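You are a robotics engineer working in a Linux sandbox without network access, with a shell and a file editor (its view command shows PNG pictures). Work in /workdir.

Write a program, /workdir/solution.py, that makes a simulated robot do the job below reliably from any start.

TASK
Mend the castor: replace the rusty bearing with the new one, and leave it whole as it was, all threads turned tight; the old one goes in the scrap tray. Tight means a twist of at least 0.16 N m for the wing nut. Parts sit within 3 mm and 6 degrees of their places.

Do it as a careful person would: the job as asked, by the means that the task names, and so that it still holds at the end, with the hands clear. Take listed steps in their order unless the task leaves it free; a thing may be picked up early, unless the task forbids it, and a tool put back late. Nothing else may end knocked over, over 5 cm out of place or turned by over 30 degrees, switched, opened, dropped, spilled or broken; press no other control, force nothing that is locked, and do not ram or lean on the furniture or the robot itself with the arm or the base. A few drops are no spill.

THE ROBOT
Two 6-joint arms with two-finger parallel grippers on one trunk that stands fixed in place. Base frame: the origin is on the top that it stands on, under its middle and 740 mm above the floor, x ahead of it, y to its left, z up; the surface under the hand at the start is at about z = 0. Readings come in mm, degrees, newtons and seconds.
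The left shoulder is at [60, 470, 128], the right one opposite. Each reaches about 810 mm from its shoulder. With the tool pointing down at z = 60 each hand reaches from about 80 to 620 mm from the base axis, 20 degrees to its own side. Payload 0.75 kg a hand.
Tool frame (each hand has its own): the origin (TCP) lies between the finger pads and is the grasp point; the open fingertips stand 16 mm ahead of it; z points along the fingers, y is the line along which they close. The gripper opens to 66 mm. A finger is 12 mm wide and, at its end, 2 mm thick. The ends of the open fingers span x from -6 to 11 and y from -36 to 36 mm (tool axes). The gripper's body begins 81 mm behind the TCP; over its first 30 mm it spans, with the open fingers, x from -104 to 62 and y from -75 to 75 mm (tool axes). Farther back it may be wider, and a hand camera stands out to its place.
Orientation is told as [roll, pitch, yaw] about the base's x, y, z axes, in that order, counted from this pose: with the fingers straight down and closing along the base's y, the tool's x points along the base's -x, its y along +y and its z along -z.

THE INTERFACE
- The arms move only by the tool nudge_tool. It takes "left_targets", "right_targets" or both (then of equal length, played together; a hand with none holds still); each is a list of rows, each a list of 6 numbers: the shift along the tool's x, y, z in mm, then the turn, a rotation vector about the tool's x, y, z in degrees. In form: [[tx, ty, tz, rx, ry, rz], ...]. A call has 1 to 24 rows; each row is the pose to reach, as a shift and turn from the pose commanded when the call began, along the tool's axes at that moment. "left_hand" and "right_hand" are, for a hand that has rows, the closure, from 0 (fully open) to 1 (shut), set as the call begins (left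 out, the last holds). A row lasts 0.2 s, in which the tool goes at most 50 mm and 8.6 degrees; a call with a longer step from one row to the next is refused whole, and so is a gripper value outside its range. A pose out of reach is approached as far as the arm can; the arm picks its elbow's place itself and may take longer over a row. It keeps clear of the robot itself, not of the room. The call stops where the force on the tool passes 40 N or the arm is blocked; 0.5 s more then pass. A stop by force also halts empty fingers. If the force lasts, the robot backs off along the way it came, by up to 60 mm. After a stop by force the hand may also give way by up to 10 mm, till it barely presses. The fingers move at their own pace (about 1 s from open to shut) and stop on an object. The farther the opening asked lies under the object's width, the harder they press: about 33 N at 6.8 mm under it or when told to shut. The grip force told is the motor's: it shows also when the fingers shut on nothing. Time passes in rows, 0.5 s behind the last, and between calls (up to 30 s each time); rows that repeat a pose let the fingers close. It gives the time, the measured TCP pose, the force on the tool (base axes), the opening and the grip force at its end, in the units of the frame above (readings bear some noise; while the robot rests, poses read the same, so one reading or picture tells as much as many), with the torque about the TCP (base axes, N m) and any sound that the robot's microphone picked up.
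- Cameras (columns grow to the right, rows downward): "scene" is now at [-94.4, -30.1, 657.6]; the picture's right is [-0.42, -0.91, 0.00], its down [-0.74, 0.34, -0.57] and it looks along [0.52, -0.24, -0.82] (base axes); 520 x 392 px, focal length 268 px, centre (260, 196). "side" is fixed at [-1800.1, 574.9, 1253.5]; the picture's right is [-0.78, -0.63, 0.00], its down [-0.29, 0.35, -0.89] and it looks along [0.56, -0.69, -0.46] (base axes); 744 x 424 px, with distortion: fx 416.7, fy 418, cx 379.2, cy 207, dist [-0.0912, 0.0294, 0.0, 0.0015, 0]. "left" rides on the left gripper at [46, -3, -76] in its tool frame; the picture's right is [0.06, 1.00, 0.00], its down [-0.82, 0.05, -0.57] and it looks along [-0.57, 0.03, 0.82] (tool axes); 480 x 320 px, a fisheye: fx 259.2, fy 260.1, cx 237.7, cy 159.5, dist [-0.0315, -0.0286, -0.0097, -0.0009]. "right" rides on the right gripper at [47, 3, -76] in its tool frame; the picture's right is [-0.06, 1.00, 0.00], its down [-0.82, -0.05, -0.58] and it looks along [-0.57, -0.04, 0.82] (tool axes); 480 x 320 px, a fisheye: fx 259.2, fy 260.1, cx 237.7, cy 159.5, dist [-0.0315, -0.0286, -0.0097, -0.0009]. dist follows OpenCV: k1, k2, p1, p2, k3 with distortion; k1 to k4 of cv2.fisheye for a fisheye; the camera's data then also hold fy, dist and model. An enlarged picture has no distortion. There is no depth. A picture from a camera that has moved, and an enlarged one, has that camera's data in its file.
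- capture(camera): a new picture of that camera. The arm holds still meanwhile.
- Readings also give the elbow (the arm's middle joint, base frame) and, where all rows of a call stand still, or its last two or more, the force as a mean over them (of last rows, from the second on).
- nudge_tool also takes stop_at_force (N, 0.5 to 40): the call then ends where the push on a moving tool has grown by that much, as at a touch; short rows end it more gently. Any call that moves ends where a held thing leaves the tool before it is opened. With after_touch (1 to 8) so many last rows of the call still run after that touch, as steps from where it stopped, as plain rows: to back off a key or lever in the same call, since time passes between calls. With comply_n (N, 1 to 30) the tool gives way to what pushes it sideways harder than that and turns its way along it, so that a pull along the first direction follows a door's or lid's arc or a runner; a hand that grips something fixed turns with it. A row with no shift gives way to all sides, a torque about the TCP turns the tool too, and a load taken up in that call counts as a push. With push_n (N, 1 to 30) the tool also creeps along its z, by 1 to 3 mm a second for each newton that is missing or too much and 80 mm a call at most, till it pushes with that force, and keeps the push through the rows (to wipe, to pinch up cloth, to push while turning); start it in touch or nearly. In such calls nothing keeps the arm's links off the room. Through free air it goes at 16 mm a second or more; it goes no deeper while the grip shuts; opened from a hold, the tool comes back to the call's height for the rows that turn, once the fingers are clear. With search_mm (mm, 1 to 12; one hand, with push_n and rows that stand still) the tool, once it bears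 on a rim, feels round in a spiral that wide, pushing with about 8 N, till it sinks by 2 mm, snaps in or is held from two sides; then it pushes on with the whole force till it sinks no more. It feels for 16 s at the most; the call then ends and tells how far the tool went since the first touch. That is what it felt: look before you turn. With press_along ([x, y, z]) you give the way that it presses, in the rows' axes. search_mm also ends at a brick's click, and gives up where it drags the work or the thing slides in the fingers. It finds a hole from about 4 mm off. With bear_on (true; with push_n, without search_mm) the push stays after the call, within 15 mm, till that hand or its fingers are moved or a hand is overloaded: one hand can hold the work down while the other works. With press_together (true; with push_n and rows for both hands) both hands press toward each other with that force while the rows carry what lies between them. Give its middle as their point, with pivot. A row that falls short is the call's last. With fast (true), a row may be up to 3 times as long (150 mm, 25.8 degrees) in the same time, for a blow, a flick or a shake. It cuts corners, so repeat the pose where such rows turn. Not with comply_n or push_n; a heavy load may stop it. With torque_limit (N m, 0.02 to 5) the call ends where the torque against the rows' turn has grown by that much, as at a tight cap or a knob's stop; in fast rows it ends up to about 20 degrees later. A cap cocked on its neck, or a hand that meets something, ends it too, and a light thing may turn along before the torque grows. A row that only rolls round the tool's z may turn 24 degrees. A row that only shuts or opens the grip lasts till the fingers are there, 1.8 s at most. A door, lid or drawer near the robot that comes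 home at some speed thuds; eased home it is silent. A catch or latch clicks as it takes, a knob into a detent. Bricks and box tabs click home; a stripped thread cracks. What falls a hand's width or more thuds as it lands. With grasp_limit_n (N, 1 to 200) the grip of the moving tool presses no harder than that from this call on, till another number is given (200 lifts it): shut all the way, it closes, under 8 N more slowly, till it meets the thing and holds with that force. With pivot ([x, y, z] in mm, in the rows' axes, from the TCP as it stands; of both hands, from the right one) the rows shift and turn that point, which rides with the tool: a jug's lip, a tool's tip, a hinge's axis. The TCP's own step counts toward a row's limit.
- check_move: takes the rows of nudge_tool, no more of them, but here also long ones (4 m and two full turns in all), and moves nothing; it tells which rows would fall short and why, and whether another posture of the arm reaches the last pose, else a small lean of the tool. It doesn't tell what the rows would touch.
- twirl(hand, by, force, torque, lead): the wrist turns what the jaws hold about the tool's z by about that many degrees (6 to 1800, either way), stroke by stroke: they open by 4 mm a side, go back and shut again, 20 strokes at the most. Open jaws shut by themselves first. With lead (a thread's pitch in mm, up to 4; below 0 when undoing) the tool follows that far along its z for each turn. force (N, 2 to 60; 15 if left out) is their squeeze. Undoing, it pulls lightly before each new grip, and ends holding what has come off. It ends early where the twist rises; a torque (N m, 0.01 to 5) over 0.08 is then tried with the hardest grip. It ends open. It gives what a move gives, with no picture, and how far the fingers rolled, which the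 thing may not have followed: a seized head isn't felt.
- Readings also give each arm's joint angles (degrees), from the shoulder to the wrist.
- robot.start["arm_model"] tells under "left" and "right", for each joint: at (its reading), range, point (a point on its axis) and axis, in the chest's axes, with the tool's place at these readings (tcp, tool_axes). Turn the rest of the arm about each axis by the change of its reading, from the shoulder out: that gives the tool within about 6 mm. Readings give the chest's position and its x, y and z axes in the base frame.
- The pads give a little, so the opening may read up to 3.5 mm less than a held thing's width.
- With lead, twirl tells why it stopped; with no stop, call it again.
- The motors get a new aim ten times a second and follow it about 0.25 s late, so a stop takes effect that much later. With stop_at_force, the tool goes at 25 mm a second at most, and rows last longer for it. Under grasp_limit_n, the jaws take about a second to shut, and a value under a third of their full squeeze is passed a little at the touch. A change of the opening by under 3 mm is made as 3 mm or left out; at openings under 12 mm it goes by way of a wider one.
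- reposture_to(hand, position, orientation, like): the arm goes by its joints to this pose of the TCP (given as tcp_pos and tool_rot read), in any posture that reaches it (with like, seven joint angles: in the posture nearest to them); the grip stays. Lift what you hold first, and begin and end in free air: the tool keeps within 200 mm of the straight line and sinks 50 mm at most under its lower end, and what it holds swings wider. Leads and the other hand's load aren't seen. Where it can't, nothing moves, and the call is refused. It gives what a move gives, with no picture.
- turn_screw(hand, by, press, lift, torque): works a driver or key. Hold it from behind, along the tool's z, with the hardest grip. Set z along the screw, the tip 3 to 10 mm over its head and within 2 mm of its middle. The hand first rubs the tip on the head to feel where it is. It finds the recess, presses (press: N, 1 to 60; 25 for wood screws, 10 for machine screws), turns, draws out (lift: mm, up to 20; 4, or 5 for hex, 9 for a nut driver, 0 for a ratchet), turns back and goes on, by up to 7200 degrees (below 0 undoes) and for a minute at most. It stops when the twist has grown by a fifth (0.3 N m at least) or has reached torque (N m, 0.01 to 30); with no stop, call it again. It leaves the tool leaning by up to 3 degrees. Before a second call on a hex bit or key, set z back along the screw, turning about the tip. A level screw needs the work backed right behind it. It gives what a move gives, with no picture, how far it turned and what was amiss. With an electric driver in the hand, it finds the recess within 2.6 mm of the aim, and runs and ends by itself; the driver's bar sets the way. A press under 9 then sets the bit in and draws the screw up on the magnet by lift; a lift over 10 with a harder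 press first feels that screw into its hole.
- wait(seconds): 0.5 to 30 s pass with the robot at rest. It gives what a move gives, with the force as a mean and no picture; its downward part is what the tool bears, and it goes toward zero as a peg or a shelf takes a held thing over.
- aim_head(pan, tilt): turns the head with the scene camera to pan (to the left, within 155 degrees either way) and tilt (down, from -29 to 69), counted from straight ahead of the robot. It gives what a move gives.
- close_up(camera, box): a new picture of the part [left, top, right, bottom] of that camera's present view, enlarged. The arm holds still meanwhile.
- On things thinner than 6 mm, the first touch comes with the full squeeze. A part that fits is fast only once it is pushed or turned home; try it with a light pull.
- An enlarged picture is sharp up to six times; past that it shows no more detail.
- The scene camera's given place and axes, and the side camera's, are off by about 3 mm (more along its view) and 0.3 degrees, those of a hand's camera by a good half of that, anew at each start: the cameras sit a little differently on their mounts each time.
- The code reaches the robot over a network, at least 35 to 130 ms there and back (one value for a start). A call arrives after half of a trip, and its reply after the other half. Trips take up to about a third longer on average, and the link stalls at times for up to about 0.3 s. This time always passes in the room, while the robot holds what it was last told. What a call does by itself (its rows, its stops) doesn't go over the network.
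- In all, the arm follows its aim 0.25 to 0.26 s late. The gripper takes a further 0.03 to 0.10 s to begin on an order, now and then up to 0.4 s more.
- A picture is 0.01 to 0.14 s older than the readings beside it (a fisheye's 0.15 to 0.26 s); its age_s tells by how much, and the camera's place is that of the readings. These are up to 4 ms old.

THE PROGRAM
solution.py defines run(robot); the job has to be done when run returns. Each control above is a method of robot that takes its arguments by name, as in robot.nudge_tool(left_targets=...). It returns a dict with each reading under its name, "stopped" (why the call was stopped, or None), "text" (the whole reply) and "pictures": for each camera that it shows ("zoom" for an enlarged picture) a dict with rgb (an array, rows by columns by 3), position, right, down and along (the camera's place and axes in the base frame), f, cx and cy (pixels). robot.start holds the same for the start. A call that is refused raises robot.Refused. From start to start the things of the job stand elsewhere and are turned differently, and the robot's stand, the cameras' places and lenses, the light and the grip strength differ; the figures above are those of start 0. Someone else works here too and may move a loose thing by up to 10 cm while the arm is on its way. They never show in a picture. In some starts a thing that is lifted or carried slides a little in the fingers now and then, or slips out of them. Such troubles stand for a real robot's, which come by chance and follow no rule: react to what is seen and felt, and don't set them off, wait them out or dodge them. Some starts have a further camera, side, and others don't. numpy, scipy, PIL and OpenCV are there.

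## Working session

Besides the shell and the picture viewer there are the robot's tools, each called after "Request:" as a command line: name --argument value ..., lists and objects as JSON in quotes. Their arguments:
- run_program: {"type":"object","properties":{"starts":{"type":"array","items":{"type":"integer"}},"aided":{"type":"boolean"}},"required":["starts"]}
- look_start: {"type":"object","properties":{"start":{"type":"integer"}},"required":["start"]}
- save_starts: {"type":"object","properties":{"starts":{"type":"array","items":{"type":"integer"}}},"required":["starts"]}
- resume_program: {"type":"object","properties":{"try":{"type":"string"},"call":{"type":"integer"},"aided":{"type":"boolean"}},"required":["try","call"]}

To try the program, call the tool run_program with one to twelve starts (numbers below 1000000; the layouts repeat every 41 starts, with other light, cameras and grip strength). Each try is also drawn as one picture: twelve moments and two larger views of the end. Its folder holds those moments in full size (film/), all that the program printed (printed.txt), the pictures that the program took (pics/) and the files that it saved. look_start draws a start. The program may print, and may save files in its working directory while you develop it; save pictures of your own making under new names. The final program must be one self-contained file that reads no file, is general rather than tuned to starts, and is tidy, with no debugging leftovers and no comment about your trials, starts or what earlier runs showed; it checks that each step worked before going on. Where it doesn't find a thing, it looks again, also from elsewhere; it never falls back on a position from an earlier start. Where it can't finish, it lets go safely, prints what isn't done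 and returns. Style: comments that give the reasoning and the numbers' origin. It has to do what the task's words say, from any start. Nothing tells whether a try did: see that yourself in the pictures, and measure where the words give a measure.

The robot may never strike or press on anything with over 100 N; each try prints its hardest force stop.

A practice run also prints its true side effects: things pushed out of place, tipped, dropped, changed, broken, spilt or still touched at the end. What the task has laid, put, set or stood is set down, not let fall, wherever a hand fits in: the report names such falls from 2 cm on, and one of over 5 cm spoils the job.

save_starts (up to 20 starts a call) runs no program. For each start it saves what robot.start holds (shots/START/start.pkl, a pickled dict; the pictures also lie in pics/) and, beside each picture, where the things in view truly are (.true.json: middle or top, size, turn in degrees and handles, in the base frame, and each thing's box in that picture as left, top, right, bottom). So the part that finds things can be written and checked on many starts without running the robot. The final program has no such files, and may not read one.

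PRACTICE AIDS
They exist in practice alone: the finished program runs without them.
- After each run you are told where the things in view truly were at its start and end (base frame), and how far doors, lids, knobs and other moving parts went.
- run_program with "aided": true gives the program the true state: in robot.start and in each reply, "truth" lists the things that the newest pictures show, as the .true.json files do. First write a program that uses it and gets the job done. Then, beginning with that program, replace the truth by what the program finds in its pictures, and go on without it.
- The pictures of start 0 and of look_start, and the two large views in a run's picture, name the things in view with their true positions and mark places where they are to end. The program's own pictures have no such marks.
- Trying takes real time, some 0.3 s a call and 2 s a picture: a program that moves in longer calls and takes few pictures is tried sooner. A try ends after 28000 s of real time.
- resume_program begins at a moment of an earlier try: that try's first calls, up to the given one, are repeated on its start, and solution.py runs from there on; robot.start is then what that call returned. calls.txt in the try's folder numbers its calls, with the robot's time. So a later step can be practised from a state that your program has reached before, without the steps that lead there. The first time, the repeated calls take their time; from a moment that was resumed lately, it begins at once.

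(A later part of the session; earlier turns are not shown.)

```bash
cd /workdir; cat src/d_room.py src/e_find.py
```

```text
# ---------------------------------------------------------------------------------------------
# What is known of the table
# ---------------------------------------------------------------------------------------------

class Column:
    """An obstacle that stands on the table: a rectangle grown by a radius, up to some height."""

    def __init__(self, p, top, radius=0.0, half=(0, 0), R=LEVEL):
        self.p, self.top, self.radius, self.half, self.R = p * FLAT, top, radius, np.array(half), R

    @classmethod
    def of(cls, box, p, R):
        return cls(p + R @ (box.low + box.high) / 2, box.high[2], 0, (box.high - box.low)[:2] / 2, R)

    def distance(self, points):
        out = abs((points - self.p) @ self.R[:, :2]) - self.half
        beside = norm(np.maximum(out, 0), axis=-1) + np.minimum(out.max(-1), 0) - self.radius
        above = points[..., 2] - self.top
        return np.hypot(np.maximum(beside, 0), np.maximum(above, 0)) + np.minimum(np.maximum(beside, above), 0)

    def rim(self, margin):
        corners = np.array(list(itertools.product((-1, 1), repeat=2))) * self.half @ self.R[:, :2].T
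        return (self.p + corners[:, None] + circle(self.radius + margin)).reshape(-1, 3)


class Chart:
    """A picture redrawn as a plan of the level z, between two corners."""

    def __init__(self, view, low, high, z=4.0, cell=2.5):
        self.view, self.low, self.z, self.cell = view, np.array(low[:2], float), z, cell
        x, y = np.meshgrid(np.arange(low[0], high[0], cell), np.arange(low[1], high[1], cell))
        self.points = np.dstack([x, y, np.full(x.shape, z)])
        self.seen, self.colour = view.shows(self.points), view.colour(self.points)
        # The mat's hue varies by 0.04, and steel, which is the most like it, is 0.2 away.
        self.mat = self.seen & (norm(self.colour[..., :2], axis=-1) < 0.11)

    def covered_by(self, columns, margin=5):
        """The cells on which these columns appear from the camera."""
        mask, eye = np.zeros(self.seen.shape, np.uint8), self.view.p
        for column in columns:
            rim, top = column.rim(margin), min(column.top + margin, eye[2] - 10)
            outline = np.vstack([rim, eye + (rim - eye) * (eye[2] - self.z) / (eye[2] - top)])
            cells = np.round((outline[:, :2] - self.low) / self.cell).astype(np.int32)
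            cv2.fillConvexPoly(mask, cv2.convexHull(cells), 1)
        return mask > 0

    def patches(self, mask, least):
        """The connected pieces of a mask that cover so many mm^2, the largest first."""
        labels = ndimage.label(ndimage.binary_opening(mask & self.seen))[0]
        areas = np.bincount(labels.ravel())[1:] * self.cell ** 2
        return [labels == i + 1 for i in np.argsort(-areas) if areas[i] >= least]

    def rectangle(self, patch):
        """The middle of the smallest rectangle round a patch, and the direction of its long side."""
        middle, sides, angle = cv2.minAreaRect(self.points[patch][:, :2].astype(np.float32))
        return np.r_[middle, 0], angle + 90 * (sides[1] > sides[0])

    def distances(self, mask):
        """A function that tells how far points are from the mask, seen from above."""
        table = ndimage.distance_transform_edt(~mask) * self.cell
        return lambda points: ndimage.map_coordinates(
            table, ((points[:, :2] - self.low) / self.cell).T[::-1], order=1, mode="nearest")

    def spots(self, part, ignored):
        """Places where something of this part's size and hue lies on a plain ground, the best first."""
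        known = self.seen & ~ignored
        like = ~self.mat & hue_is(self.colour, part.hue)
        if part.hue == "grey":
            # Steel that mirrors the mat is still darker or brighter than the mat round it.
            brightness = self.colour[..., 2]
            like |= self.mat & (abs(brightness - ndimage.median_filter(brightness, int(45 / self.cell))) > 0.12)
        like &= known
        size = min(part.radius, 22) / self.cell
        inner, outer = (cv2.getStructuringElement(cv2.MORPH_ELLIPSE, (2 * int(r) + 1,) * 2).astype(np.float32)
                        for r in (size + 1, part.radius / self.cell + 16 / self.cell))
        near, around = (cv2.filter2D(like.astype(np.float32), -1, disc / disc.sum()) for disc in (inner, outer))
        score = ndimage.gaussian_filter(near - around, 4 / self.cell)
        peaks = (score == ndimage.maximum_filter(score, int(30 / self.cell))) & (score > 0.1)
        return self.points[peaks][np.argsort(-score[peaks])]


class Room:
    """Where things are, and how near a hand comes to them."""
    LOW, HIGH = (-20, -500), (620, 500)  # the part of the table that the hands reach
    TALL = 275  # large things that aren't ours may be as high as the leaflet

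    def __init__(self):
        self.castor, self.axes = None, None  # the castor's frame
        self.tray = None  # its pose
        self.stack = {part: part.seat * UP for part in [OLD] + KEPT}  # their feet, from the castor's origin
        self.wings = 0.0  # the direction of the nut's wings, while it is on the stem
        self.lying = {}  # parts and their poses
        self.to_bulk, self.to_clutter = None, None  # distances to large strange things, and to all but bare mat

    def stem_shape(self, without=None):
        """The stem with the rings on it. The nut isn't round, and is dealt with by itself."""
        return Shape([STEM], [(solid, at) for part, at in self.stack.items() if part not in (NUT, without)
                              for solid in part.solids])

    def castor_columns(self):
        return ([Column.of(box, self.castor, self.axes) for box in FRAME]
                + [Column(self.castor, 128, 25), Column(self.castor, STEM_TOP, 8)]
                + [Column(self.castor, at[2] + part.height, part.radius + 1) for part, at in self.stack.items()])

    def grounds(self):
        """The outlines of the plate and the tray, on which a part could come to lie."""
        return [Column.of(PLATE, self.castor, self.axes)] + ([Column.of(TRAY, *self.tray)] if self.tray else [])

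    def tray_walls(self):
        (p, R), (x, y, top) = self.tray, TRAY.high
        return [Column(p + R @ [a * (x - 2), b * (y - 2), 0], top, 2, (abs(b) * x, abs(a) * y), R)
                for a, b in ((1, 0), (-1, 0), (0, 1), (0, -1))]

    def columns(self, without=None, plate=True):
        return (self.castor_columns() + [Column.of(PLATE, self.castor, self.axes)] * plate
                + (self.tray_walls() if self.tray else [])
                + [self.column_of(part) for part in self.lying if part is not without])

    def column_of(self, part):
        p, R = self.lying[part]
        middle, hull = p + R @ part.middle, p + part.corners @ R.T
        return Column(middle, hull[:, 2].max(), norm((hull - middle) * FLAT, axis=1).max())

    def taken(self, place):
        """Whether a known part lies there; the race and the cover could pass for each other."""
        return any(norm((p + R @ part.middle - place) * FLAT) < 0.8 * part.radius for part, (p, R) in self.lying.items())

    def in_tray(self, place):
        return bool(self.tray) and TRAY.hollow.holds((place * FLAT - self.tray[0]) @ self.tray[1] + 9 * UP)

    def floor(self, place):
        if self.in_tray(place):
            return TRAY.hollow.low[2]
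        return PLATE.high[2] * PLATE.holds((place * FLAT - self.castor) @ self.axes + UP)

    def resting(self, part, place, axes):
        """Where a part's foot is, when it lies in this attitude with its middle over a place."""
        p = (place - axes @ part.middle) * FLAT
        corners = p + part.corners @ axes.T
        lowest = corners[:, 2].min()
        return p + (self.floor(corners[corners[:, 2] < lowest + 1].mean(0)) - lowest) * UP

    def clearance(self, p, R, gap, columns, load=()):
        """The least room round a hand in this pose, less a margin that grows away from its fingertips."""
        balls = np.vstack([BODY, Fingers(gap).hull(), np.c_[np.reshape(load, (-1, 3)), np.zeros(len(load))]])
        points = p + balls[:, :3] @ R.T
        room = np.min([column.distance(points) for column in columns], 0)
        room = np.minimum(room, np.hypot(self.to_bulk(points), np.maximum(points[:, 2] - self.TALL, 0)))
        room[:len(BODY)] = np.minimum(room, points[:, 2])[:len(BODY)]
        # The hand's attitude is sure to some 3 degrees: a twentieth of the lever.
        return (room - balls[:, 3] - 0.05 * norm(balls[:, :3] - TIP, axis=1)).min()

    def arm_clearance(self, arm, q, gap, columns):
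        """The same for these joint angles, with the forearm and whatever the hand holds."""
        p, R, joints, _ = arm.chain.links(q)
        load = arm.grasp[0] + arm.part.corners @ arm.grasp[1].T if arm.part else ()
        forearm = np.linspace(joints[2], joints[4], 10)
        return min(self.clearance(p + arm.shift, arm.skew @ R, gap, columns, load),
                   min(column.distance(forearm).min() for column in columns) - 45)


# ---------------------------------------------------------------------------------------------
# Getting about, and finding things
# ---------------------------------------------------------------------------------------------

class Scout:
    """Moves the hands from place to place, and keeps the Room up to date."""
    LEAN = 15  # lets the hands reach over the stem, and still grips a flat ring low on both sides
    GATE = 242  # the height at which fingertips and held parts pass over the stem

    def __init__(self, robot):
        self.link, self.room = Link(robot), Room()
        self.arms = [Arm(self.link, side) for side in ("left", "right")]
        self.fitter = None  # the arm that works on the castor

    def home_pose(self, arm):
        """Over the arm's own side of the table, where it hides none of the work from the head."""
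        place = np.array([240, 0.8 * arm.chain.shoulder[1], 320])
        return place, tool_axes(arm.heading(place), self.LEAN)

    def go_home(self, arm):
        p, R = self.home_pose(arm)
        if norm(arm.pose()[0] - p) > 40:
            self.travel(arm, p, R)

    def travel(self, arm, p, R):
        """Go to a pose by the shortest of some simple routes that keeps clear of everything."""
        arm.recall(p, R)
        start, goal = arm.joints(), arm.joints_for(p, R, slack=2)
        if goal is None:
            raise Mishap("a pose is out of reach")
        if self.room.to_bulk is None:
            return arm.swing(goal, rest=2)  # nothing is known yet, but the hands begin above everything
        stops, exits = [start, goal], []
        for ways_out in (self.ways_out(arm, start), self.ways_out(arm, goal)):
            first = len(stops)
            stops += ways_out
            own = range(first, len(stops))
            exits.append([()] + [(i,) for i in own] + [(i, j) for i in own for j in own[-1:] if i != j])
        places = [arm.chain.forward(q)[0] for q in stops]
        routes = [(0, *out, *back[::-1], 1) for out, back in itertools.product(*exits)]
        routes.sort(key=lambda route: sum(norm(places[i] - places[j]) + 60 for i, j in zip(route, route[1:])))
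        columns, legs = self.room.columns(), {}

        def room_at(q):
            return min(self.room.arm_clearance(arm, q, arm.gap(), columns), arm.chain.forward(q)[0][2] - 35)

        def spare(i, j):
            """The soft arm strays by some 15 mm on its way, but less near the ends of it."""
            if (i, j) not in legs:
                count = int(max(norm(places[i] - places[j]) / 14, abs(stops[i] - stops[j]).max() / 6)) + 2
                legs[i, j] = min(room_at(q) - min(16, *(room - 2 + 0.1 * norm(arm.chain.forward(q)[0] - place)
                                                        for room, place in ends))
                                 for q in np.linspace(stops[i], stops[j], count))
            return legs[i, j]

        ends = [(room_at(start), places[0]), (room_at(goal), places[1])]
        for allowance, route in itertools.product((0, 8), routes):
            if all(spare(i, j) >= -allowance for i, j in zip(route, route[1:])):
                for i in route[1:]:
                    arm.swing(stops[i], rest=2 * (i == 1))
                return None
        raise Mishap("there is no clear way")

    def ways_out(self, arm, q):
        """Joint angles above and behind a pose; the last are high up and drawn in toward the shoulder."""
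        p, R, _ = arm.chain.forward(q)
        p, R = p + arm.shift, arm.skew @ R
        back = -unit(R[:, 0] * -FLAT)
        poses = [(p + rise * UP + behind * back, R) for rise, behind in ((70, 0), (10, 90), (70, 90), (210, 0), (150, 90))
                 if p[2] + rise < 330]
        out = (p - arm.chain.shoulder) * FLAT
        high = arm.chain.shoulder * FLAT + unit(out) * np.clip(norm(out) - 100, 250, 430) + 300 * UP
        poses.append((high, tool_axes(arm.heading(p), self.LEAN)))
        return [q for pose in poses if (q := arm.joints_for(*pose)) is not None]

    def close_up(self, view, place, radius):
        """An enlarged picture of what that view showed round a place."""
        middle, half = view.project(place), radius * view.f[0] / norm(place - view.p) * 1.15
        box = np.r_[np.maximum(middle - half, 0), np.minimum(middle + half, view.size)]
        for arm in self.arms:
            if arm.side == view.camera:
                return arm.look(box)
        return self.link.picture(view.camera, box)

    def head_views(self):
        """Pictures of the table with the arms out of the way: straight ahead, then to either side."""
        for arm in self.arms:
            self.go_home(arm)
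        for pan in (0, -30, 30):
            self.link("aim_head", pan=pan, tilt=58)
            view = self.link.picture("scene")
            self.link.learn_hue(view, Chart(view, (60, -350), (480, 350), cell=10).points)
            yield view

    def hand_views(self):
        """Pictures from the hands: round the castor, which hides things from the head, then farther off."""
        room = self.room
        away = bearing_of(room.castor)
        places = [room.castor + 110 * toward(away + angle) for angle in (0, 60, -60, 180)]
        for place in places + [np.array([x, y, 0]) for x in (380, 160) for y in (-250, 0, 250)]:
            for arm, turn in itertools.product(sorted(self.arms, key=lambda a: norm(a.chain.shoulder - place)), (1, 0)):
                # Along the head's line of sight, the castor would be in the way once more.
                heading = arm.heading(place) + turn * 45 * np.sign(arm.heading(place))
                p, R = place - 150 * toward(heading) + 230 * UP, tool_axes(heading, self.LEAN)
                q = arm.joints_for(p, R)
                if q is not None and room.arm_clearance(arm, q, OPEN, room.columns()) > 25 and not arm.part:
                    self.use(arm)
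                    self.travel(arm, p, R)
                    view = arm.look(None)
                    fit = find_pose(view, Shape([PLATE], room.stem_shape().solids), room.castor, room.axes, 6, [1.5, 1.5, 1],
                                    80 * UP)
                    if fit.quality > Fit.FAIR:
                        arm.correct(view, fit, room.castor, keep=False)  # from so far off, it is only rough
                    yield view
                    break

    def use(self, arm):
        """Make room for this arm, and have its camera ready."""
        for other in self.arms:
            if other is not arm:
                self.go_home(other)
        for turn in (0, -25, 25):
            if arm.mount is None:
                p, R = self.home_pose(arm)
                self.travel(arm, p, rot(z=turn) @ R)
                arm.open()
                arm.calibrate()
        if arm.mount is None:
            raise Impasse(f"the {arm.side} hand's camera doesn't show its fingers")

    def find_castor(self, view):
        """The red bumper high over a blue plate; the leaflet's drawings of them are too small to pass."""
        room = self.room
        low, high = (Chart(view, room.LOW, room.HIGH, z) for z in (9, BUMPER.seat + 14))
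        for plate in low.patches(hue_is(low.colour, "blue"), 5000):
            middle, along = low.rectangle(plate)
            for red in high.patches(hue_is(high.colour, "red") & (norm((high.points - middle) * FLAT, axis=2) < 90), 1200):
                place = high.points[red].mean(0) * FLAT
                axes = rot(z=along + 180 * (toward(along) @ (middle - place) < 0))
                fit = find_pose(self.close_up(view, place + 100 * UP, 150), Shape([PLATE], room.stem_shape().solids),
                                place, axes, [8, 5, 2], [0.3, 0.3, 4])
                if fit.quality > Fit.FAIR:
                    room.castor, room.axes = fit.p * FLAT, levelled(fit.R)
                    return True
        return False

    def find_tray(self, view):
        chart = Chart(view, self.room.LOW, self.room.HIGH, z=20)
        for patch in chart.patches(hue_is(chart.colour, "orange"), 4000):
            middle, along = chart.rectangle(patch)
            fit = find_pose(self.close_up(view, middle, 110), Shape([TRAY]), middle, rot(z=along - 90), [5, 5, 0], [0, 0, 5])
            if fit.quality > Fit.FAIR:
                self.room.tray = fit.p * FLAT, fit.R
                return True
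        return False

    def map_table(self, view):
        """Note where the mat is bare, what else stands on it, and which parts are no longer where they lay."""
        room = self.room
        chart = Chart(view, np.subtract(room.LOW, 60), np.add(room.HIGH, 60))
        for part, (p, _) in list(room.lying.items()):
            spot = norm((chart.points - p) * FLAT, axis=2) < part.radius + 10
            # Steel may mirror the mat's hue, but it isn't so evenly bright.
            if chart.mat[spot].mean() > 0.95 and chart.colour[spot][:, 2].std() < 0.04:
                del room.lying[part]
        clutter = ndimage.binary_opening(~chart.mat)
        strange = clutter & ~chart.covered_by(room.columns() + room.grounds(), 12)
        room.to_clutter = chart.distances(clutter)
        room.to_bulk = chart.distances(np.any([~chart.seen, *chart.patches(strange, 4500)], 0))

    def identify(self, view, part, spot):
        """If the part is what the view shows round that point: its Fit, and which way of it is up."""
        room, found = self.room, []
        guesses = [(rot(x=tilt), 2) for tilt in (0, *part.rests)]  # attitudes, and how unsure they are
        if part.winged:
            guesses += [(rot(x=90) @ rot(z=spin), 6) for spin in (-16, 16)]  # rolled till a wing touches
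        elif len({room.floor(spot + aside) for aside in circle(part.radius)}) > 1:
            guesses.append((rot(x=18), 6))  # leaning on the plate or the tray
        for attitude, unsure in guesses:
            yaws = range(0, 360, 30) if abs(attitude[2, 2]) < 0.99 else range(0, 180, 45) if part.winged else (0,)
            fits = [Fit(view, part.shape, self.sighted(view, part, spot, axes), axes, [6, 6, 3],
                        [unsure, unsure, 15 * (len(yaws) > 1)], part.middle)
                    for axes in (rot(z=yaw) @ attitude for yaw in yaws)]
            rough = max(fits, key=lambda fit: fit.quality)
            fit = Fit(view, part.shape, rough.p, rough.R, 2, [0.75 * unsure, 0.75 * unsure, 5], part.middle)
            # Among so many guesses, chance does better: the odd attitudes need a clearer case.
            if fit.quality > Fit.FAIR + 0.06 * tipped(attitude) and self.looks_like(view, part, fit):
                found.append((fit.quality - 0.02 * tipped(attitude) - 0.03 * (unsure > 2), fit,
                              fit.R[2] if unsure > 2 else attitude[2]))
                if fit.quality > 0.8 and 180 not in part.rests:
                    break
        return max(found, key=lambda entry: entry[0])[1:] if found else None

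    def sighted(self, view, part, point, axes):
        """Where a part lies whose middle is seen toward this point: from afar, its distance is unsure."""
        height = (self.room.resting(part, point, axes) + axes @ part.middle)[2]
        return self.room.resting(part, view.on_plane(view.project(point), height), axes)

    @staticmethod
    def looks_like(view, part, fit):
        """Several rings have much the same outline: tell them apart by their colour."""
        top = part.solids[0].outline[:, 1].max()
        points = fit.p + (circle(0.85 * part.solids[0].outline[:, 0].max(), 36) + 0.9 * top * UP) @ fit.R.T
        points = points[view.shows(points)]
        return len(points) > 5 and hue_is(view.colour(points), part.hue).mean() > 0.3

    def search_view(self, view, part):
        room = self.room
        chart = Chart(view, room.LOW, room.HIGH, part.height / 2 + 2)
        # Seen at a grazing angle, nothing can be told apart.
        grazing = norm((chart.points - view.p) * FLAT, axis=2) > 1.6 * view.p[2]
        spots = chart.spots(part, grazing | chart.covered_by(room.columns(plate=False), 3))
        for spot in [spot for spot in spots[room.to_bulk(spots) > 10] if not room.taken(spot)][:4]:
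            zoom = self.close_up(view, spot, 60)
            if found := self.identify(zoom, part, spot):
                fit, axes = found[0], levelled(found[0].R, found[1])
                place = self.sighted(zoom, part, fit.p + fit.R @ part.middle, axes)
                if not room.taken(place + axes @ part.middle):
                    room.lying[part] = place, axes
                    return True
        return False

    def loose_parts(self):
        """The parts whose place isn't known."""
        known = [*self.room.stack, *self.room.lying, *(arm.part for arm in self.arms)]
        return [part for part in [NEW, OLD] + KEPT if part not in known]

    def take_stock(self):
        """Look the table over, and search for whatever is missing."""
        room = self.room
        room.tray = None
        for view in self.head_views():
            if room.castor is None and not self.find_castor(view):
                continue
            if room.tray is None:
                self.find_tray(view)
                self.map_table(view)
            for part in self.loose_parts():
                self.search_view(view, part)
            if room.tray:
                break
        if room.castor is None:
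            raise Impasse("the castor is nowhere to be seen")
        self.fitter = min(self.arms, key=lambda arm: norm(arm.chain.shoulder - room.castor))
        if self.loose_parts() or not room.tray:
            self.meet_castor()
            for view in self.hand_views():
                if (room.tray or self.find_tray(view)) and all([self.search_view(view, p) for p in self.loose_parts()]):
                    break

    def meet_castor(self):
        """The fitter's first look at the castor, from so far off that its unknown error does no harm."""
        arm, room = self.fitter, self.room
        heading = arm.heading(room.castor)
        for behind, turn in ((75, 0), (100, 0), (75, 20)):
            if arm.errors:
                return
            self.use(arm)
            self.travel(arm, room.castor - behind * toward(heading + turn) + 255 * UP, tool_axes(heading + turn, self.LEAN))
            view = arm.look()
            middle = (BUMPER.seat + BUMPER.height / 2) * UP
            chart = Chart(view, room.castor - 70, room.castor + 70, middle[2], cell=1.5)
            for red in chart.patches(hue_is(chart.colour, "red"), 1200)[:1]:
                rough = Fit(view, room.stem_shape(), chart.points[red].mean(0) * FLAT, LEVEL, [4, 4, 6], [3, 3, 0], middle)
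                fit = find_pose(view, room.stem_shape(), rough.p, rough.R, 2, [2, 2, 0], middle)
                if fit.quality > Fit.FAIR:
                    arm.correct(view, fit, room.castor)
        if not arm.errors:
            raise Impasse("the hand's camera doesn't find the castor")
```

```bash
cd /workdir; sed -n 1,370p src/f_job.py
```

```text
# ---------------------------------------------------------------------------------------------
# The job
# ---------------------------------------------------------------------------------------------

class Job(Scout):
    ASIDE, SCRAP, CASTOR = "aside", "in the scrap tray", "on the castor"
    HOVER = 60  # the height from which the hand looks at what lies on the table
    TIGHT = 0.32  # N m: twice what is asked, since the wrist's friction blurs the reading by half of that

    def __init__(self, robot):
        super().__init__(robot)
        self.tight = True  # the nut
        self.searches, self.reviewed = 0, False  # how often running a part was looked for in vain; see review
        self.steps = ([(part, self.ASIDE) for part in KEPT[::-1]] + [(OLD, self.SCRAP)]
                      + [(part, self.CASTOR) for part in [NEW] + KEPT])

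    # ----- On the table -----

    def stance(self, arm, part, poses, width, least):
        """Of poses (cost, p, R), the cheapest in which the hand has room to come down, with an opening."""
        room = self.room
        columns, best = room.columns(without=part), (np.inf, None)
        for cost, p, R in sorted(poses, key=lambda pose: pose[0]):
            if cost > best[0] or arm.slack(p + self.HOVER * UP, R) < 15:
                continue
            for gap, price in ((OPEN, 0), (min(width + 7, OPEN), 1)):
                spare = room.clearance(p, R, gap, columns)
                if spare > least:
                    spare = min(spare, *(room.clearance(p + rise * UP, R, gap, columns) for rise in (20, 40, self.HOVER)))
                total = cost + price + max(12 - spare, 0) ** 2 / 15
                if spare > least and total < best[0]:
                    q, high = (arm.joints_for(p + rise * UP, R) for rise in (0, self.HOVER + 10))
                    # Where the wrist is straight, the slightest turn makes the forearm spin.
                    if (q is not None and high is not None and min(abs(q[4]), abs(high[4])) > 8 and abs(q - high).max() < 25
                            and room.arm_clearance(arm, q, gap, columns) > least - 20 * bool(arm.part)):
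                        best = total, (p, R, gap)
        return best[1]

    @staticmethod
    def oddness(arm, place, heading):
        return abs(wrap(heading - arm.heading(place))) / 25

    def least_lean(self, height=THREAD_END + NUT.hold):
        """As upright as the fitter can be at this height on the stem; at full stretch it would jerk."""
        arm, place = self.fitter, self.room.castor + (height + TIP[2]) * UP
        return next((lean for lean in np.arange(0, 10, 0.5)
                     if arm.slack(place, tool_axes(arm.heading(place), lean)) > 20), 10)

    def grips(self, arm, part, place, axes):
        """The poses in which the hand can take a part that stands upright, each with a cost."""
        headings, leans = arm.heading(place) + np.arange(-105, 106, 7.5), (self.LEAN, 22, 29, 36)
        if part.winged:
            headings, leans = bearing_of(axes[:, 0]) + np.array([0, 180]), self.least_lean() + np.arange(0, 25, 8)
        for heading, lean in itertools.product(headings, leans):
            R = tool_axes(heading, lean)
            yield (self.oddness(arm, place, heading) + (lean - leans[0]) / 7,
                   place + max(part.hold, 2.5) * UP - R @ part.pinch, R)

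    def righting_grips(self, arm, part, place, axes):
        """The same for a part that has tipped over. The fingers close along the axis that it has tipped
        about, and lean so that leaning the other way stands it up: the table allows -45 to 50 degrees."""
        headings = bearing_of(axes[:, 2]) + np.array([0, 180])
        if not tipped(-axes):
            headings = bearing_of(axes[:, 0]) + np.arange(90, 450, 180 if part.winged else 20)
        for heading, lean in itertools.product(headings, range(-44, 37, 5)):
            R = tool_axes(heading, lean)
            upright = bearing_of(-(axes[:, 2] @ R)[[2, 0]])
            # The fingers reach a little past the widest point. A wing of the nut lies right on the table.
            tip = place + axes @ part.waist + 3 * R[:, 2]
            if part.winged:
                tip = (tip + 3 * R[:, 2]) * FLAT
            tip[2] = max(tip[2], self.room.floor(tip) + 1 + 5.5 * abs(R[2, 0]))
            yield (self.oddness(arm, place, heading) / 2 + abs(lean - self.LEAN) / 30
                   + max(upright - 45, -40 - upright, 0) / 2, tip - R @ TIP, R)

    def grasp_for(self, arm, part, place, axes, least):
        poses = (self.righting_grips if tipped(axes) else self.grips)(arm, part, place, axes)
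        return self.stance(arm, part, poses, part.span(axes), least)

    def pick_up(self, part, arms):
        """With the first of these arms that can."""
        room = self.room
        place, axes = room.lying[part]
        # Where it is tight, the margins may be eaten into: the soft arm comes to no harm by a touch.
        arm, grasp = next(((arm, grasp) for least in (1, -4) for arm in arms
                           if (grasp := self.grasp_for(arm, part, place, axes, least))), (None, None))
        if not arm:
            del room.lying[part]
            raise Mishap(f"no hand can get at the {part.name}")
        p, R, gap = grasp
        self.use(arm)
        self.travel(arm, p + self.HOVER * UP, R)
        self.spot_lying(arm, part)
        rise = room.column_of(part).top + 9 - (p + R @ TIP)[2]
        arm.reach(p + rise * UP, R, 2, 2, rest=1)
        view = arm.look()
        fit = find_pose(view, part.shape, *room.lying[part], 2, [1, 1, 4], part.middle)
        if fit.quality < Fit.FAIR:
            del room.lying[part]
            raise Mishap(f"the {part.name} isn't under the hand")
        arm.correct(view, fit, place, axes[2])
        # Follow the part's turn about the vertical, as far as its shape tells one.
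        planned, axes = axes, levelled(fit.R, axes[2])
        if part.winged or tipped(axes) and tipped(-axes):
            telling = 0 if part.winged else 2
            turn = rot(z=wrap(bearing_of(axes[:, telling]) - bearing_of(planned[:, telling]), 180))
            p, R = place + turn @ (p - place), turn @ R
        if gap < OPEN:
            arm.open(gap)
        arm.reach(p + rise * UP, R, 1.2, 3)
        arm.reach(p, R, 1.0, 3)
        arm.take(part, place, axes)
        del room.lying[part]
        arm.line(arm.pose()[0] + self.HOVER * UP)

    def spot_lying(self, arm, part, own=False):
        """Find a part below the hand, and correct the arm by it. If the hand has only just put it
        there (`own`), it is rather the part's place that isn't known exactly."""
        room, view = self.room, arm.look()
        place, axes = room.lying.pop(part)
        fit, up = find_pose(view, part.shape, place, axes, 4, [2, 2, 6], part.middle), axes[2]
        if fit.quality < Fit.GOOD or not self.looks_like(view, part, fit):
            chart = Chart(view, place - 70, place + 70, room.floor(place) + part.height / 2, cell=1.5)
            found = (self.identify(view, part, spot) for spot in chart.spots(part, ~chart.seen)[:2])
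            fit, up = next(filter(None, found), (None, None))
        if not fit or tilt_of(fit.R @ up) > 12:
            raise Mishap(f"the {part.name} isn't where it lay")
        seen = levelled(fit.R, up)
        # The readings are less than 20 mm off: any more, and it is the part that has moved.
        moved = norm((fit.p - place) * FLAT) > 20 or norm(seen[:, 2] - axes[:, 2]) > 0.35
        if own or moved:
            place = room.resting(part, fit.p + fit.R @ part.middle, seen)
        if abs(fit.p[2] - place[2]) > 15:
            raise Mishap(f"the {part.name} isn't where it lay")
        arm.correct(view, fit, place, up)
        room.lying[part] = place, seen
        if moved and (not own or tipped(seen)):
            raise Mishap(f"the {part.name} has moved")

    def landing(self, arm, place, heading, short=0):
        """The pose in which the held part touches down on a place, so many degrees short of upright."""
        lean = arm.load_lean()
        R = tool_axes(heading, lean - np.sign(lean) * short) if short else arm.pose_for_load(place, heading)[1]
        p = self.room.resting(arm.part, place, R @ arm.grasp[1]) - R @ arm.grasp[0]
        # The fingertips may reach lower than the part.
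        return p + max(self.room.floor(place) + 1 - (p + R @ TIP)[2], 0) * UP, R

    def way_down(self, arm, place, short=0, least=1.0):
        """The heading in which the arm can set down what it holds at this place, or None."""
        poses = [(self.oddness(arm, place, heading), *self.landing(arm, place, heading, short))
                 for heading in arm.heading(place) + np.arange(-45, 46, 7.5)]
        stance = self.stance(arm, arm.part, poses, arm.gap(), least)
        return bearing_of(stance[1][:, 1]) - 90 if stance else None

    def free_spot(self, arm, taker):
        """A place on the bare mat where the arm can put its part down and the taker can pick it up."""
        room, part = self.room, arm.part
        spots = np.array(list(itertools.product(range(80, 480, 15), range(-420, 421, 15), [0])), float)
        columns = room.columns() + room.grounds()
        spare = np.minimum(room.to_clutter(spots), np.min([column.distance(spots) for column in columns], 0))
        # Comfortably within reach, near the castor, and with room for open fingers all round.
        cost = (sum(np.maximum(abs(norm((spots - a.chain.shoulder) * FLAT, axis=1) - 400) - 60, 0) for a in (arm, taker))
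                + 0.3 * norm(spots - room.castor, axis=1) + 6 * np.maximum(70 - spare, 0))
        if NEW in room.lying:
            cost += 2 * np.maximum(130 - norm(spots - room.lying[NEW][0], axis=1), 0)
        cost[spare < part.radius + 14] = np.inf
        # If the hand can't lean far enough to stand a part up, the nut settles by itself from 38 degrees,
        # and the flat cover from 74. Failing that, the part is laid down for a better grip.
        lean = arm.load_lean()
        shorts = [short for short in (0, 10, 20, 30, 38, 74, *part.rests) if -46 < lean - np.sign(lean) * short < 67]
        for short, (least, count) in itertools.product(shorts, ((10, 60), (2, 300))):
            for spot in spots[np.argsort(cost)[:min(count, np.isfinite(cost).sum())]]:
                if self.way_down(arm, spot, short, least) is not None and (
                        taker is arm or arm.askew or self.grasp_for(taker, part, spot, rot(z=taker.heading(spot)), least)):
                    return spot, short
        raise Impasse(f"there is no free place for the {part.name}")

    def set_down(self, arm, place, short=0):
        room, part = self.room, arm.part
        heading = self.way_down(arm, place, short)
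        p, R = self.landing(arm, place, heading, short)
        self.use(arm)
        self.travel(arm, p + (self.HOVER + 10) * UP, R)
        self.check_ground(arm, place)
        p, R = self.landing(arm, place, heading, short)
        # The last centimetre is felt for.
        arm.reach(p + 11 * UP, R, 3, 2)
        for _ in range(3):
            before = arm.pose()[0][2]
            arm.press(3)
            if arm.pose()[0][2] < p[2] + 4 or arm.pose()[0][2] > before - 1:
                break
        if arm.pose()[0][2] > p[2] + 15:
            raise Mishap(f"something is in the way under the {part.name}")
        at, axes = arm.load()
        arm.open(min(arm.gap() + 14, OPEN))
        arm.line(arm.pose()[0] + self.HOVER * UP, rest=2)
        arm.open()
        if arm.askew:
            self.take_stock()  # how it has settled can't be seen from a hand that leans so far
        else:
            room.lying[part] = at * FLAT + room.floor(place) * UP, levelled(axes)
            self.spot_lying(arm, part, own=True)

    def check_ground(self, arm, place):
        """Someone may have moved the tray, or have put something on the free place."""
        room = self.room
        if room.in_tray(place):
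            view = arm.look(None)
            fit = find_pose(view, Shape([TRAY]), *room.tray, 6, [2, 2, 3], 14 * UP)
            chart = Chart(view, fit.p - 35, fit.p + 35)
            # The floor's sheen makes it paler than the walls, but it stays far redder than the mat.
            on_floor = (chart.colour[chart.seen][:, 0] > 0.4).mean() > 0.9
            if fit.quality > Fit.FAIR and norm((fit.p - room.tray[0]) * FLAT) < 22 and on_floor:
                return arm.correct(view, fit, room.tray[0])
        else:
            chart = Chart(arm.look(), place - 50, place + 50)
            if not chart.patches(~chart.mat & (norm((chart.points - place) * FLAT, axis=2) < arm.part.radius + 10), 120):
                return None
        self.take_stock()
        raise Mishap("the place to set it down has changed")

    # ----- On the stem -----

    def gate_pose(self):
        arm, castor = self.fitter, self.room.castor
        R = tool_axes(arm.heading(castor), self.LEAN)
        return castor + (self.GATE + 3) * UP - R @ TIP, R

    def go_over_stem(self, p, R):
        arm = self.fitter
        self.use(arm)
        if norm((arm.tip() - self.room.castor) * FLAT) > 15:
            self.travel(arm, p, R)
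        arm.reach(p, R, 5, 2, rest=1)

    def sight(self, play=2.0, doubtful=None, view=None):
        """Correct the fitter's pose by a look at the castor, leaving out a part whose place is in doubt."""
        arm, room = self.fitter, self.room
        view = view or arm.look()
        blockers = list(view.blockers)
        for part in {doubtful, NUT} & room.stack.keys():
            view.block(part.shape, room.castor + room.stack[part], rot(z=room.wings))
        # A look down the stem tells least about the height, above all past a part in the fingers.
        fit = find_pose(view, room.stem_shape(doubtful), room.castor, LEVEL,
                        np.multiply(play, [1, 1, 0.05 if arm.part else 0.4]), np.multiply(play, [0.4, 0.4, 0]), 160 * UP)
        view.blockers = blockers
        if fit.quality < Fit.FAIR:
            raise Mishap("the castor doesn't look as it should")
        arm.correct(view, fit, room.castor)
        return view

    def fit_on_stem(self, view, part, places, spins=(0,), unsure=False):
        """The best fit of a part near any of these places, with the rest of the stack in the way."""
        room, blockers = self.room, list(view.blockers)
        view.block(room.stem_shape(without=part), room.castor, LEVEL)
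        if part.winged:  # the thread centres the nut
            play, turn = (1.5 if unsure else [0.4, 0.4, 1.5]), [0.2, 0.2, 10]
        else:  # the rings have play, and may sit cocked where they have stuck
            play, turn = [1, 1, 1.5], np.multiply([1, 1, 0], 6 if unsure else 0.5)
        fits = [Fit(view, part.shape, room.castor + at, rot(z=room.wings + spin), play, turn, part.middle)
                for at in places for spin in spins]
        view.blockers = blockers
        return max(fits, key=lambda fit: fit.quality * (fit.p[2] > part.seat - 3))

    def gauge(self, part, play=2.0, spins=(0,)):
        """See just how a part sits on the stem; if it isn't as expected, look all along the stem."""
        room, view = self.room, self.fitter.look()
        # A ring that has stuck near the top may hide all the rest.
        with contextlib.suppress(Mishap):
            self.sight(play, part, view)
        expected = room.stack.pop(part) * UP
        fit = self.fit_on_stem(view, part, [expected], spins, unsure=not part.winged and expected[2] > part.seat + 3)
        # The nut mirrors the mat all over, and never shows all its edges.
        if fit.quality < (0.58 if part.winged else Fit.GOOD):
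            heights = np.arange(part.seat, STEM_TOP - 3, 4)
            fit = self.fit_on_stem(view, part, [expected, *np.outer(heights, UP)],
                                   range(0, 180, 30) if part.winged else spins, unsure=True)
        if fit.quality < Fit.FAIR or not self.looks_like(view, part, fit):
            raise Mishap(f"the {part.name} isn't on the stem")
        at = room.stack[part] = fit.p - room.castor
        if part.winged:
            # How far the wings have turned tells the nut's height more finely than its outline does.
            turned = wrap(bearing_of(fit.R[:, 0]) - room.wings, 180)
            room.wings += turned
            reckoned = expected[2] + turned / 360 * PITCH
            if abs(at[2] - reckoned) < 3:
                at[2] = 0.75 * reckoned + 0.25 * at[2]
        elif at[2] < part.seat + 2:
            # The bores leave a ring 1.2 mm of play; what seems more is the camera's error.
            at[:] = at * min(1, 1.2 / norm(at[:2])) * FLAT + part.seat * UP
            self.sight(1.0, view=view)
        return fit

    def seated(self, part):
        return part in self.room.stack and self.room.stack[part][2] < part.seat + 2

    def grip_on_stem(self, part):
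        arm, room = self.fitter, self.room
        self.go_over_stem(*self.gate_pose())
        self.gauge(part, play=3.0)
        place, heading = room.castor + room.stack[part], arm.heading(room.castor)
        R = tool_axes(heading, self.LEAN)
        tip = place + part.hold * UP
        if part in (OLD, NEW):
            # A bearing is a tight fit, and the fingers hold that only 14 mm or more behind their tips.
            # These find room between the fork's legs, and the lean takes the gripper's body past the stem.
            R = tool_axes(heading + wrap(bearing_of(room.axes[:, 1]) - heading, 180), 28)
            tip = place + part.middle + 17 * R[:, 2]
            self.move_on_stem(place[2] + part.height + 12 - arm.tip()[2], wrap(bearing_of(-R[:, 0]) - heading))
        over = tip * FLAT + (place[2] + part.height + 8) * UP
        arm.reach(over - R @ TIP, R, 2, 2, rest=1)
        self.sight()
        arm.reach(over - R @ TIP, R, 1.2, 3)
        arm.reach(tip - R @ TIP, R, 1.0, 4)
        arm.take(part, place, LEVEL)
        del room.stack[part]

    def move_on_stem(self, rise, turn):
        """Move the fingertips along the stem and round it, in short enough pieces that they keep to it."""
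        arm = self.fitter
        pieces = int(abs(turn) / 25) + 1
        for _ in range(pieces):
            R = rot(z=turn / pieces) @ arm.pose()[1]
            arm.line(arm.tip() + rise / pieces * UP - R @ TIP, R, 60)

    def draw_off(self):
        """Lift the held part off the stem; one that sticks is pulled, but no harder than it needs."""
        arm = self.fitter
        before = arm.load()[0][2]
        if before < STEM_TOP and arm.part is not NUT:
            # The arm gives about a millimetre to the newton, so this pulls with 16 N at the most.
            arm.line(arm.pose()[0] + 16 * UP, speed=40)
            if arm.load()[0][2] - before > 10 and arm.part not in (OLD, NEW):
                self.shed()
            elif not self.force_along(UP, 14, lambda: STEM_TOP + 1 - arm.load()[0][2]):
                arm.relax()
                raise Mishap(f"the {arm.part.name} won't come off")
        if arm.part is NUT:
            # The upright hand is near the end of its reach here, so it leans again once the nut is clear.
            arm.reach(arm.pose()[0] + max(STEM_TOP + 3 - arm.load()[0][2], 0) * UP, arm.pose()[1], 2, 1)
            p, R = self.gate_pose()
            arm.line(p - 12 * UP, R)
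        else:
            arm.reach(arm.pose()[0] + (self.GATE - 6 - arm.load()[0][2]) * UP, arm.pose()[1], 5, 1)

    def force_along(self, way, force, left, most=30):
        """Press that way with a force that grows whenever the hand sticks, till no distance is `left`."""
        for _ in range(24):
            before = left()
            if before < 0:
                return True
            # Through free air the hand creeps by 3 mm a row or more: don't overshoot by much.
            self.fitter.press(force, int(np.clip(before / 3, 6, 14)), way)
            if before - left() < min(8, before / 2):
                if force == most and before - left() < 1:
                    break
                force = min(force + 6, most)
        return left() < 0

    def shed(self):
        """The ring that the held part lay on may cling to it. Rocking them on the stem parts the two."""
        arm, room = self.fitter, self.room
        for below in [part for part in room.stack if abs(part.seat + part.height - arm.part.seat) < 1]:
            for attempt in range(11):
                view, hanging = arm.look(), arm.load()[0] - room.castor - below.height * UP
                lying = self.fit_on_stem(view, below, [room.stack[below]]).quality
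                if lying > min(Fit.GOOD, self.fit_on_stem(view, below, [hanging]).quality):
                    break
                if attempt == 10:
```

```bash
cd /workdir; sed -n 371,710p src/f_job.py
```

```text
                    raise Mishap(f"the {below.name} clings to the {arm.part.name}")
                # Higher up the stem they can be tilted more, but the ring isn't to slide down far.
                if attempt > 1 and hanging[2] < below.seat + 32:
                    arm.line(arm.pose()[0] + 10 * UP, speed=40)
                angle = min(10 + 2 * attempt, 16) * LEVEL[attempt % 2]
                arm.nudge([[0, 0, 0, *angle * share] for share in (0.5, 1, 1, 0.5, 0, -0.5, -1, -1, -0.5, 0, 0)],
                          pivot=TIP.tolist())

    def poise(self, place, heading):
        """Bring the held part's foot to a place over the stem, as closely as the camera can tell."""
        arm = self.fitter
        for _ in range(4):
            arm.reach(*arm.pose_for_load(place, heading), 0.6, 4, rest=1)
            seen = self.sight(1.5).load_seen
            miss = arm.load()[0] - place
            if seen and norm(miss * FLAT) < 0.9 and abs(miss[2]) < 3:
                return
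        if not seen or norm(miss * FLAT) > 2:
            raise Mishap(f"the {arm.part.name} can't be lined up")

    def thread_on(self, top, aim, heading):
        """Lead the held part's bore over something whose top is at this height and offset."""
        arm, place = self.fitter, self.room.castor + aim * FLAT
        tight = arm.part is NEW
        for _ in range(2):
            self.poise(place + (top + 6) * UP, heading)
            # If it misses, this is how far the soft arm is bent: some 10 N.
            arm.line(*arm.pose_for_load(place + (top - 10) * UP, heading), speed=20)
            if arm.load()[0][2] > top - 5.5:
                # The bores have hardly a millimetre's play, and catch on the first turn of the thread.
                arm.press(14 if tight else 6, rows=2, search_mm=4)
                arm.relax()
                self.sight()
            at, axes = arm.load()
            entered = at[2] < top - 4.5 or tight and at[2] < top and norm((at - place) * FLAT) < 1.5
            if entered and tilt_of(axes[:, 2]) < 12:
                return
            self.draw_off()
        raise Mishap(f"the {arm.part.name} doesn't go on")

    def put_on(self):
        arm, room = self.fitter, self.room
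        part, heading = arm.part, arm.heading(room.castor)
        self.go_over_stem(*self.gate_pose() if part is NUT else arm.pose_for_load(room.castor + self.GATE * UP, heading))
        self.sight(3.0)
        self.thread_on(STEM_TOP, np.zeros(3), heading)
        if part is NUT:
            arm.press(3, rows=5)
            arm.relax()
            room.wings, self.tight = bearing_of(arm.load()[1][:, 0]), False
            return self.let_go(THREAD_END, part)
        if part is BUMPER:
            self.thread_on(SLEEVE.seat + SLEEVE.height, room.stack[SLEEVE], heading)
        # The grip passes on some 15 N at the most; what sticks harder is pressed home afterwards.
        self.force_along(-UP, 4, lambda: arm.load()[0][2] - part.seat - 2.5, most=16)
        arm.press(3, rows=6)
        arm.relax()
        return self.let_go(max(arm.load()[0][2], part.seat), part)

    def press_home(self, part):
        """Press a part that sticks down to its seat, with a fingertip on its top on each side of the stem."""
        arm, room = self.fitter, self.room
        heading, top = arm.heading(room.castor), room.stack[part][2] + part.height
        if norm((arm.tip() - room.castor) * FLAT) > 15:
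            self.go_over_stem(*self.gate_pose())
            self.gauge(part, play=3.0)
            return
        lean = self.least_lean(top + 8)
        R, heel = tool_axes(heading, lean), TIP + [min(lean, 4), 0, 0]  # leaning, the tips bear with one corner
        over = room.castor + (top + 8) * UP - R @ heel
        arm.reach(over, R, 2, 2, rest=1)
        # A cocked ring is pressed toward its high side: by 3 mm at the 12 degrees that its bore allows.
        arm.reach(over - 15 * self.gauge(part).R[:, 2] * FLAT, R, [1.2, 1.2, 5], 4)
        arm.open(part.solids[0].outline[:, 0].min() + part.radius)
        # Asked to go on past the seat, this ends with the hardest push, which leaves no gap under the part.
        self.force_along(-UP, 8, lambda: arm.tip()[2] - part.seat - part.height + 8, most=28)
        arm.relax()
        height = max(arm.tip()[2] - part.height, part.seat)
        arm.line(arm.pose()[0] + 12 * UP)
        self.let_go(height, part)
        if not self.seated(part) and room.stack[part][2] + part.height > top - 2:
            # It is jammed rather than tight: off with it, and on again.
            self.grip_on_stem(part)
            self.draw_off()

    def let_go(self, height, part):
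        arm = self.fitter
        self.room.stack[part] = height * UP
        arm.open()
        if not part.winged:
            arm.line(arm.pose()[0] + min(30, self.GATE - arm.tip()[2]) * UP, rest=2)
        self.gauge(part)

    # ----- The wing nut -----

    def nut_pose(self, spin):
        room = self.room
        R = tool_axes(self.fitter.heading(room.castor), self.least_lean(), spin)
        return room.castor + room.stack[NUT] + NUT.hold * UP - R @ NUT.pinch, R

    def spin(self):
        """How far the wrist is rolled, clockwise from above."""
        arm = self.fitter
        return wrap(arm.heading(self.room.castor) - bearing_of(-arm.pose()[1][:, 0]))

    def approach_nut(self):
        """Come down with the open fingers on both sides of the nut, which they clear at any roll."""
        arm = self.fitter
        if norm(arm.pose()[0] - self.nut_pose(0)[0]) > 12:
            self.go_over_stem(*self.gate_pose())
            self.gauge(NUT, play=3.0)
            arm.reach(*self.nut_pose(0), 2, 3, rest=1)
            self.gauge(NUT)

    def square_spin(self, sense, least):
        """The roll at which the fingers close square to the wings, counted in that sense, from `least` on."""
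        return (sense * (self.fitter.heading(self.room.castor) - self.room.wings) - least) % 180 + least

    def grip_nut(self, spin):
        """Grip the hub between the wings. It is high enough for the fingers to be 3 mm up or down."""
        arm, room = self.fitter, self.room
        arm.roll(spin - self.spin())
        arm.reach(*self.nut_pose(spin), [2, 2, 3], 5, rest=1)
        arm.take(NUT, room.castor + room.stack[NUT], rot(z=room.wings))

    def leave_nut(self, sense, spin):
        """Let go of the nut, which was gripped at that roll of the wrist, and see where it has got to."""
        arm, room = self.fitter, self.room
        turned = self.spin() - spin
        arm.open()
        room.wings -= turned
        room.stack[NUT] = room.stack[NUT] - turned / 360 * PITCH * UP
        arm.roll(-sense * 88 - self.spin())
        self.gauge(NUT, spins=sense * np.array([0, 25, 50]))  # the fingers may slip till they bear on the wings

    def stroke(self, sense, **options):
        """Turn the nut by up to half a turn, clockwise for a sense of 1.

        On a tight nut the fingers slip by 40 degrees till they bear on the wings, and 25 more build up
        the twist. To have that within the wrist's 110 degrees, the hub may be gripped ahead of square.
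        """
        start = max(self.square_spin(sense, -135), -110)
        self.grip_nut(sense * start)
        stopped = self.turn_nut(sense * max(88 - start, 65), **options)
        self.leave_nut(sense, sense * start)
        return stopped

    def turn_nut(self, angle, pace=22.5, **options):
        arm, calls = self.fitter, int(abs(angle) / pace / 24) + 1
        return any(arm.roll(angle / calls, -angle / calls / 360 * PITCH, pace, **options) for _ in range(calls))

    def pull_nut(self):
        """Turn the wings into line with the hand, and try whether a light pull takes the nut off."""
        arm, room = self.fitter, self.room
        spin = self.square_spin(1, -75)
        self.grip_nut(spin)
        arm.roll(-spin)
        before = arm.tip()[2]
        arm.press(8, rows=4, way=UP)
        if arm.tip()[2] > before + 7:
            del room.stack[NUT]
            return True
        arm.relax()
        self.leave_nut(-1, spin)
        return False

    def unscrew(self):
        self.approach_nut()
        self.tight = False
        for _ in range(22):
            if self.room.stack[NUT][2] > THREAD_END - PITCH / 2 and self.pull_nut():
                return self.draw_off()
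            self.stroke(-1)
        raise Mishap("the wing nut doesn't come off")

    def tighten(self):
        """Tight is where the twist stops the wrist twice running, and the nut is seen to have stayed put."""
        room, stopped = self.room, False
        self.approach_nut()
        for _ in range(28):
            before, wings = stopped, room.wings
            # The wrist follows a quarter of a second late: go slowly where the nut may seat.
            near = room.stack[NUT][2] < NUT.seat + 1.5
            stopped = self.stroke(1, pace=4 if near else 22.5, torque_limit=self.TIGHT)
            if before and stopped and abs(room.wings - wings) < 12:
                if not self.seated(NUT):
                    self.stroke(-1)
                    raise Mishap("the wing nut binds before it is down")
                self.tight = True
                return
        raise Mishap("the wing nut doesn't get tight")

    # ----- The order of things -----

    def holder(self, part):
        return next((arm for arm in self.arms if arm.part is part), None)

    def is_done(self, part, goal):
        room = self.room
        if goal == self.CASTOR:
            return self.seated(part) and (self.tight or part is not NUT)
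        return part in room.lying and room.in_tray(room.lying[part][0]) == (goal == self.SCRAP)

    def advance(self, part, goal):
        """Take a part one step nearer to its goal, from wherever it is."""
        room, arm = self.room, self.holder(part)
        if part in room.stack and part is NUT:
            self.tighten() if goal == self.CASTOR else self.unscrew()
        elif part in room.stack and goal == self.CASTOR:
            self.press_home(part)
        elif part in room.stack:
            self.grip_on_stem(part)
            self.draw_off()
        elif part in room.lying:
            end = room.tray[0] if goal == self.SCRAP else room.castor
            self.pick_up(part, sorted(self.arms, key=lambda a: norm(a.chain.shoulder - end)))
        elif not arm:
            self.find_again(part)
        elif goal == self.CASTOR and arm is self.fitter and not arm.askew:
            self.put_on()
        elif goal == self.SCRAP and self.way_down(arm, room.tray[0]) is not None:
            self.set_down(arm, room.tray[0])
        else:
            other = next(a for a in self.arms if a is not arm)
            self.set_down(arm, *self.free_spot(arm, other if goal == self.SCRAP else self.fitter))

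    def find_again(self, part):
        """Look where the fitter is, if that is at the stem; then over the table; and then at the stem."""
        self.searches += 1
        if self.searches > 5:
            raise Impasse(f"the {part.name} is nowhere to be seen")
        if norm((self.fitter.tip() - self.room.castor) * FLAT) > 20:
            self.take_stock()
        if part in self.loose_parts():
            self.go_over_stem(*self.gate_pose())
            self.room.stack[part] = part.seat * UP
            try:
                self.gauge(part, play=3.0)
            except Mishap:
                self.room.stack.pop(part, None)
                self.go_home(self.fitter)
                raise
        self.searches = 0

    def withdraw(self):
        """After a mishap: open empty hands, and lift them straight out of wherever they are."""
        for arm in self.arms:
            if arm.part in self.room.stack or not arm.part and arm.gap() < OPEN - 3:
                arm.open()
            if self.room.castor is not None and norm((arm.tip() - self.room.castor) * FLAT) < 20:
                if arm.part:
                    self.draw_off()
                else:
                    arm.roll(-self.spin())
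                    arm.line(*self.gate_pose())
            elif arm.tip()[2] < self.HOVER - 10:
                arm.line(arm.pose()[0] + (self.HOVER - arm.tip()[2]) * UP)

    def persist(self, done, step, what):
        """Take steps till it is done. Even by way of the other hand, that needs no more than five."""
        trouble, mishaps = None, 0
        for _ in range(40):
            try:
                if trouble:
                    self.withdraw()
                if done():
                    return
                trouble = None
                step()
            except Mishap as mishap:
                print(f"{what}: {mishap}")
                trouble, mishaps = mishap, mishaps + 1
                if mishaps == 14:
                    break
        raise Impasse(f"{what}: {trouble or 'it gets no further'}")

    def begin(self):
        self.take_stock()
        if self.loose_parts() or not self.room.tray:
            raise Mishap("the new bearing or the scrap tray can't be seen")
        self.meet_castor()

    def work(self):
        while self.steps:
            part, goal = self.steps[0]
            self.persist(lambda: self.is_done(part, goal), lambda: self.advance(part, goal), f"Putting the {part.name} {goal}")
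            del self.steps[0]

    def review(self):
        """A last look, with the hands clear: someone may have moved the scrap or its tray meanwhile."""
        self.withdraw()
        room, view = self.room, next(self.head_views())
        self.find_tray(view)
        place, axes = last = room.lying.pop(OLD)
        middle = place + axes @ OLD.middle
        if self.identify(self.close_up(view, middle, 60), OLD, middle) or not self.search_view(view, OLD):
            room.lying[OLD] = last  # it is still there, or hidden from the head
        self.reviewed = True

    def mend(self):
        self.persist(lambda: self.room.tray and self.fitter.errors and not self.loose_parts(), self.begin, "Looking round")
        for _ in range(3):
            self.work()
            self.reviewed = False
            self.persist(lambda: self.reviewed, self.review, "Looking the work over")
            if self.is_done(OLD, self.SCRAP):
                return
            self.steps = [(OLD, self.SCRAP)]
        raise Impasse("the rusty bearing doesn't stay in the tray")

    def give_up(self):
        """Put down whatever the hands hold, on a free place if that can be done, and take them away."""
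        for attempt, arm in itertools.product(range(4), self.arms):
            with contextlib.suppress(Mishap, Impasse):
                if arm.part and attempt == 3:
                    for _ in range(5):
                        arm.press(3, rows=24)  # down to whatever is below, by up to 80 mm a call
                    arm.open()
                self.withdraw()
                if arm.part:
                    self.set_down(arm, *self.free_spot(arm, arm))
                self.go_home(arm)

    def carry_out(self):
        try:
            self.mend()
            print("The castor is mended, and the rusty bearing lies in the scrap tray.")
        except Impasse as impasse:
            self.give_up()
            print(f"Given up: {impasse}.")
            for part, goal in self.steps:
                print(f"Not done: putting the {part.name} {goal}" + " and tightening it" * (part is NUT and goal == self.CASTOR))


def run(robot):
    Job(robot).carry_out()
```

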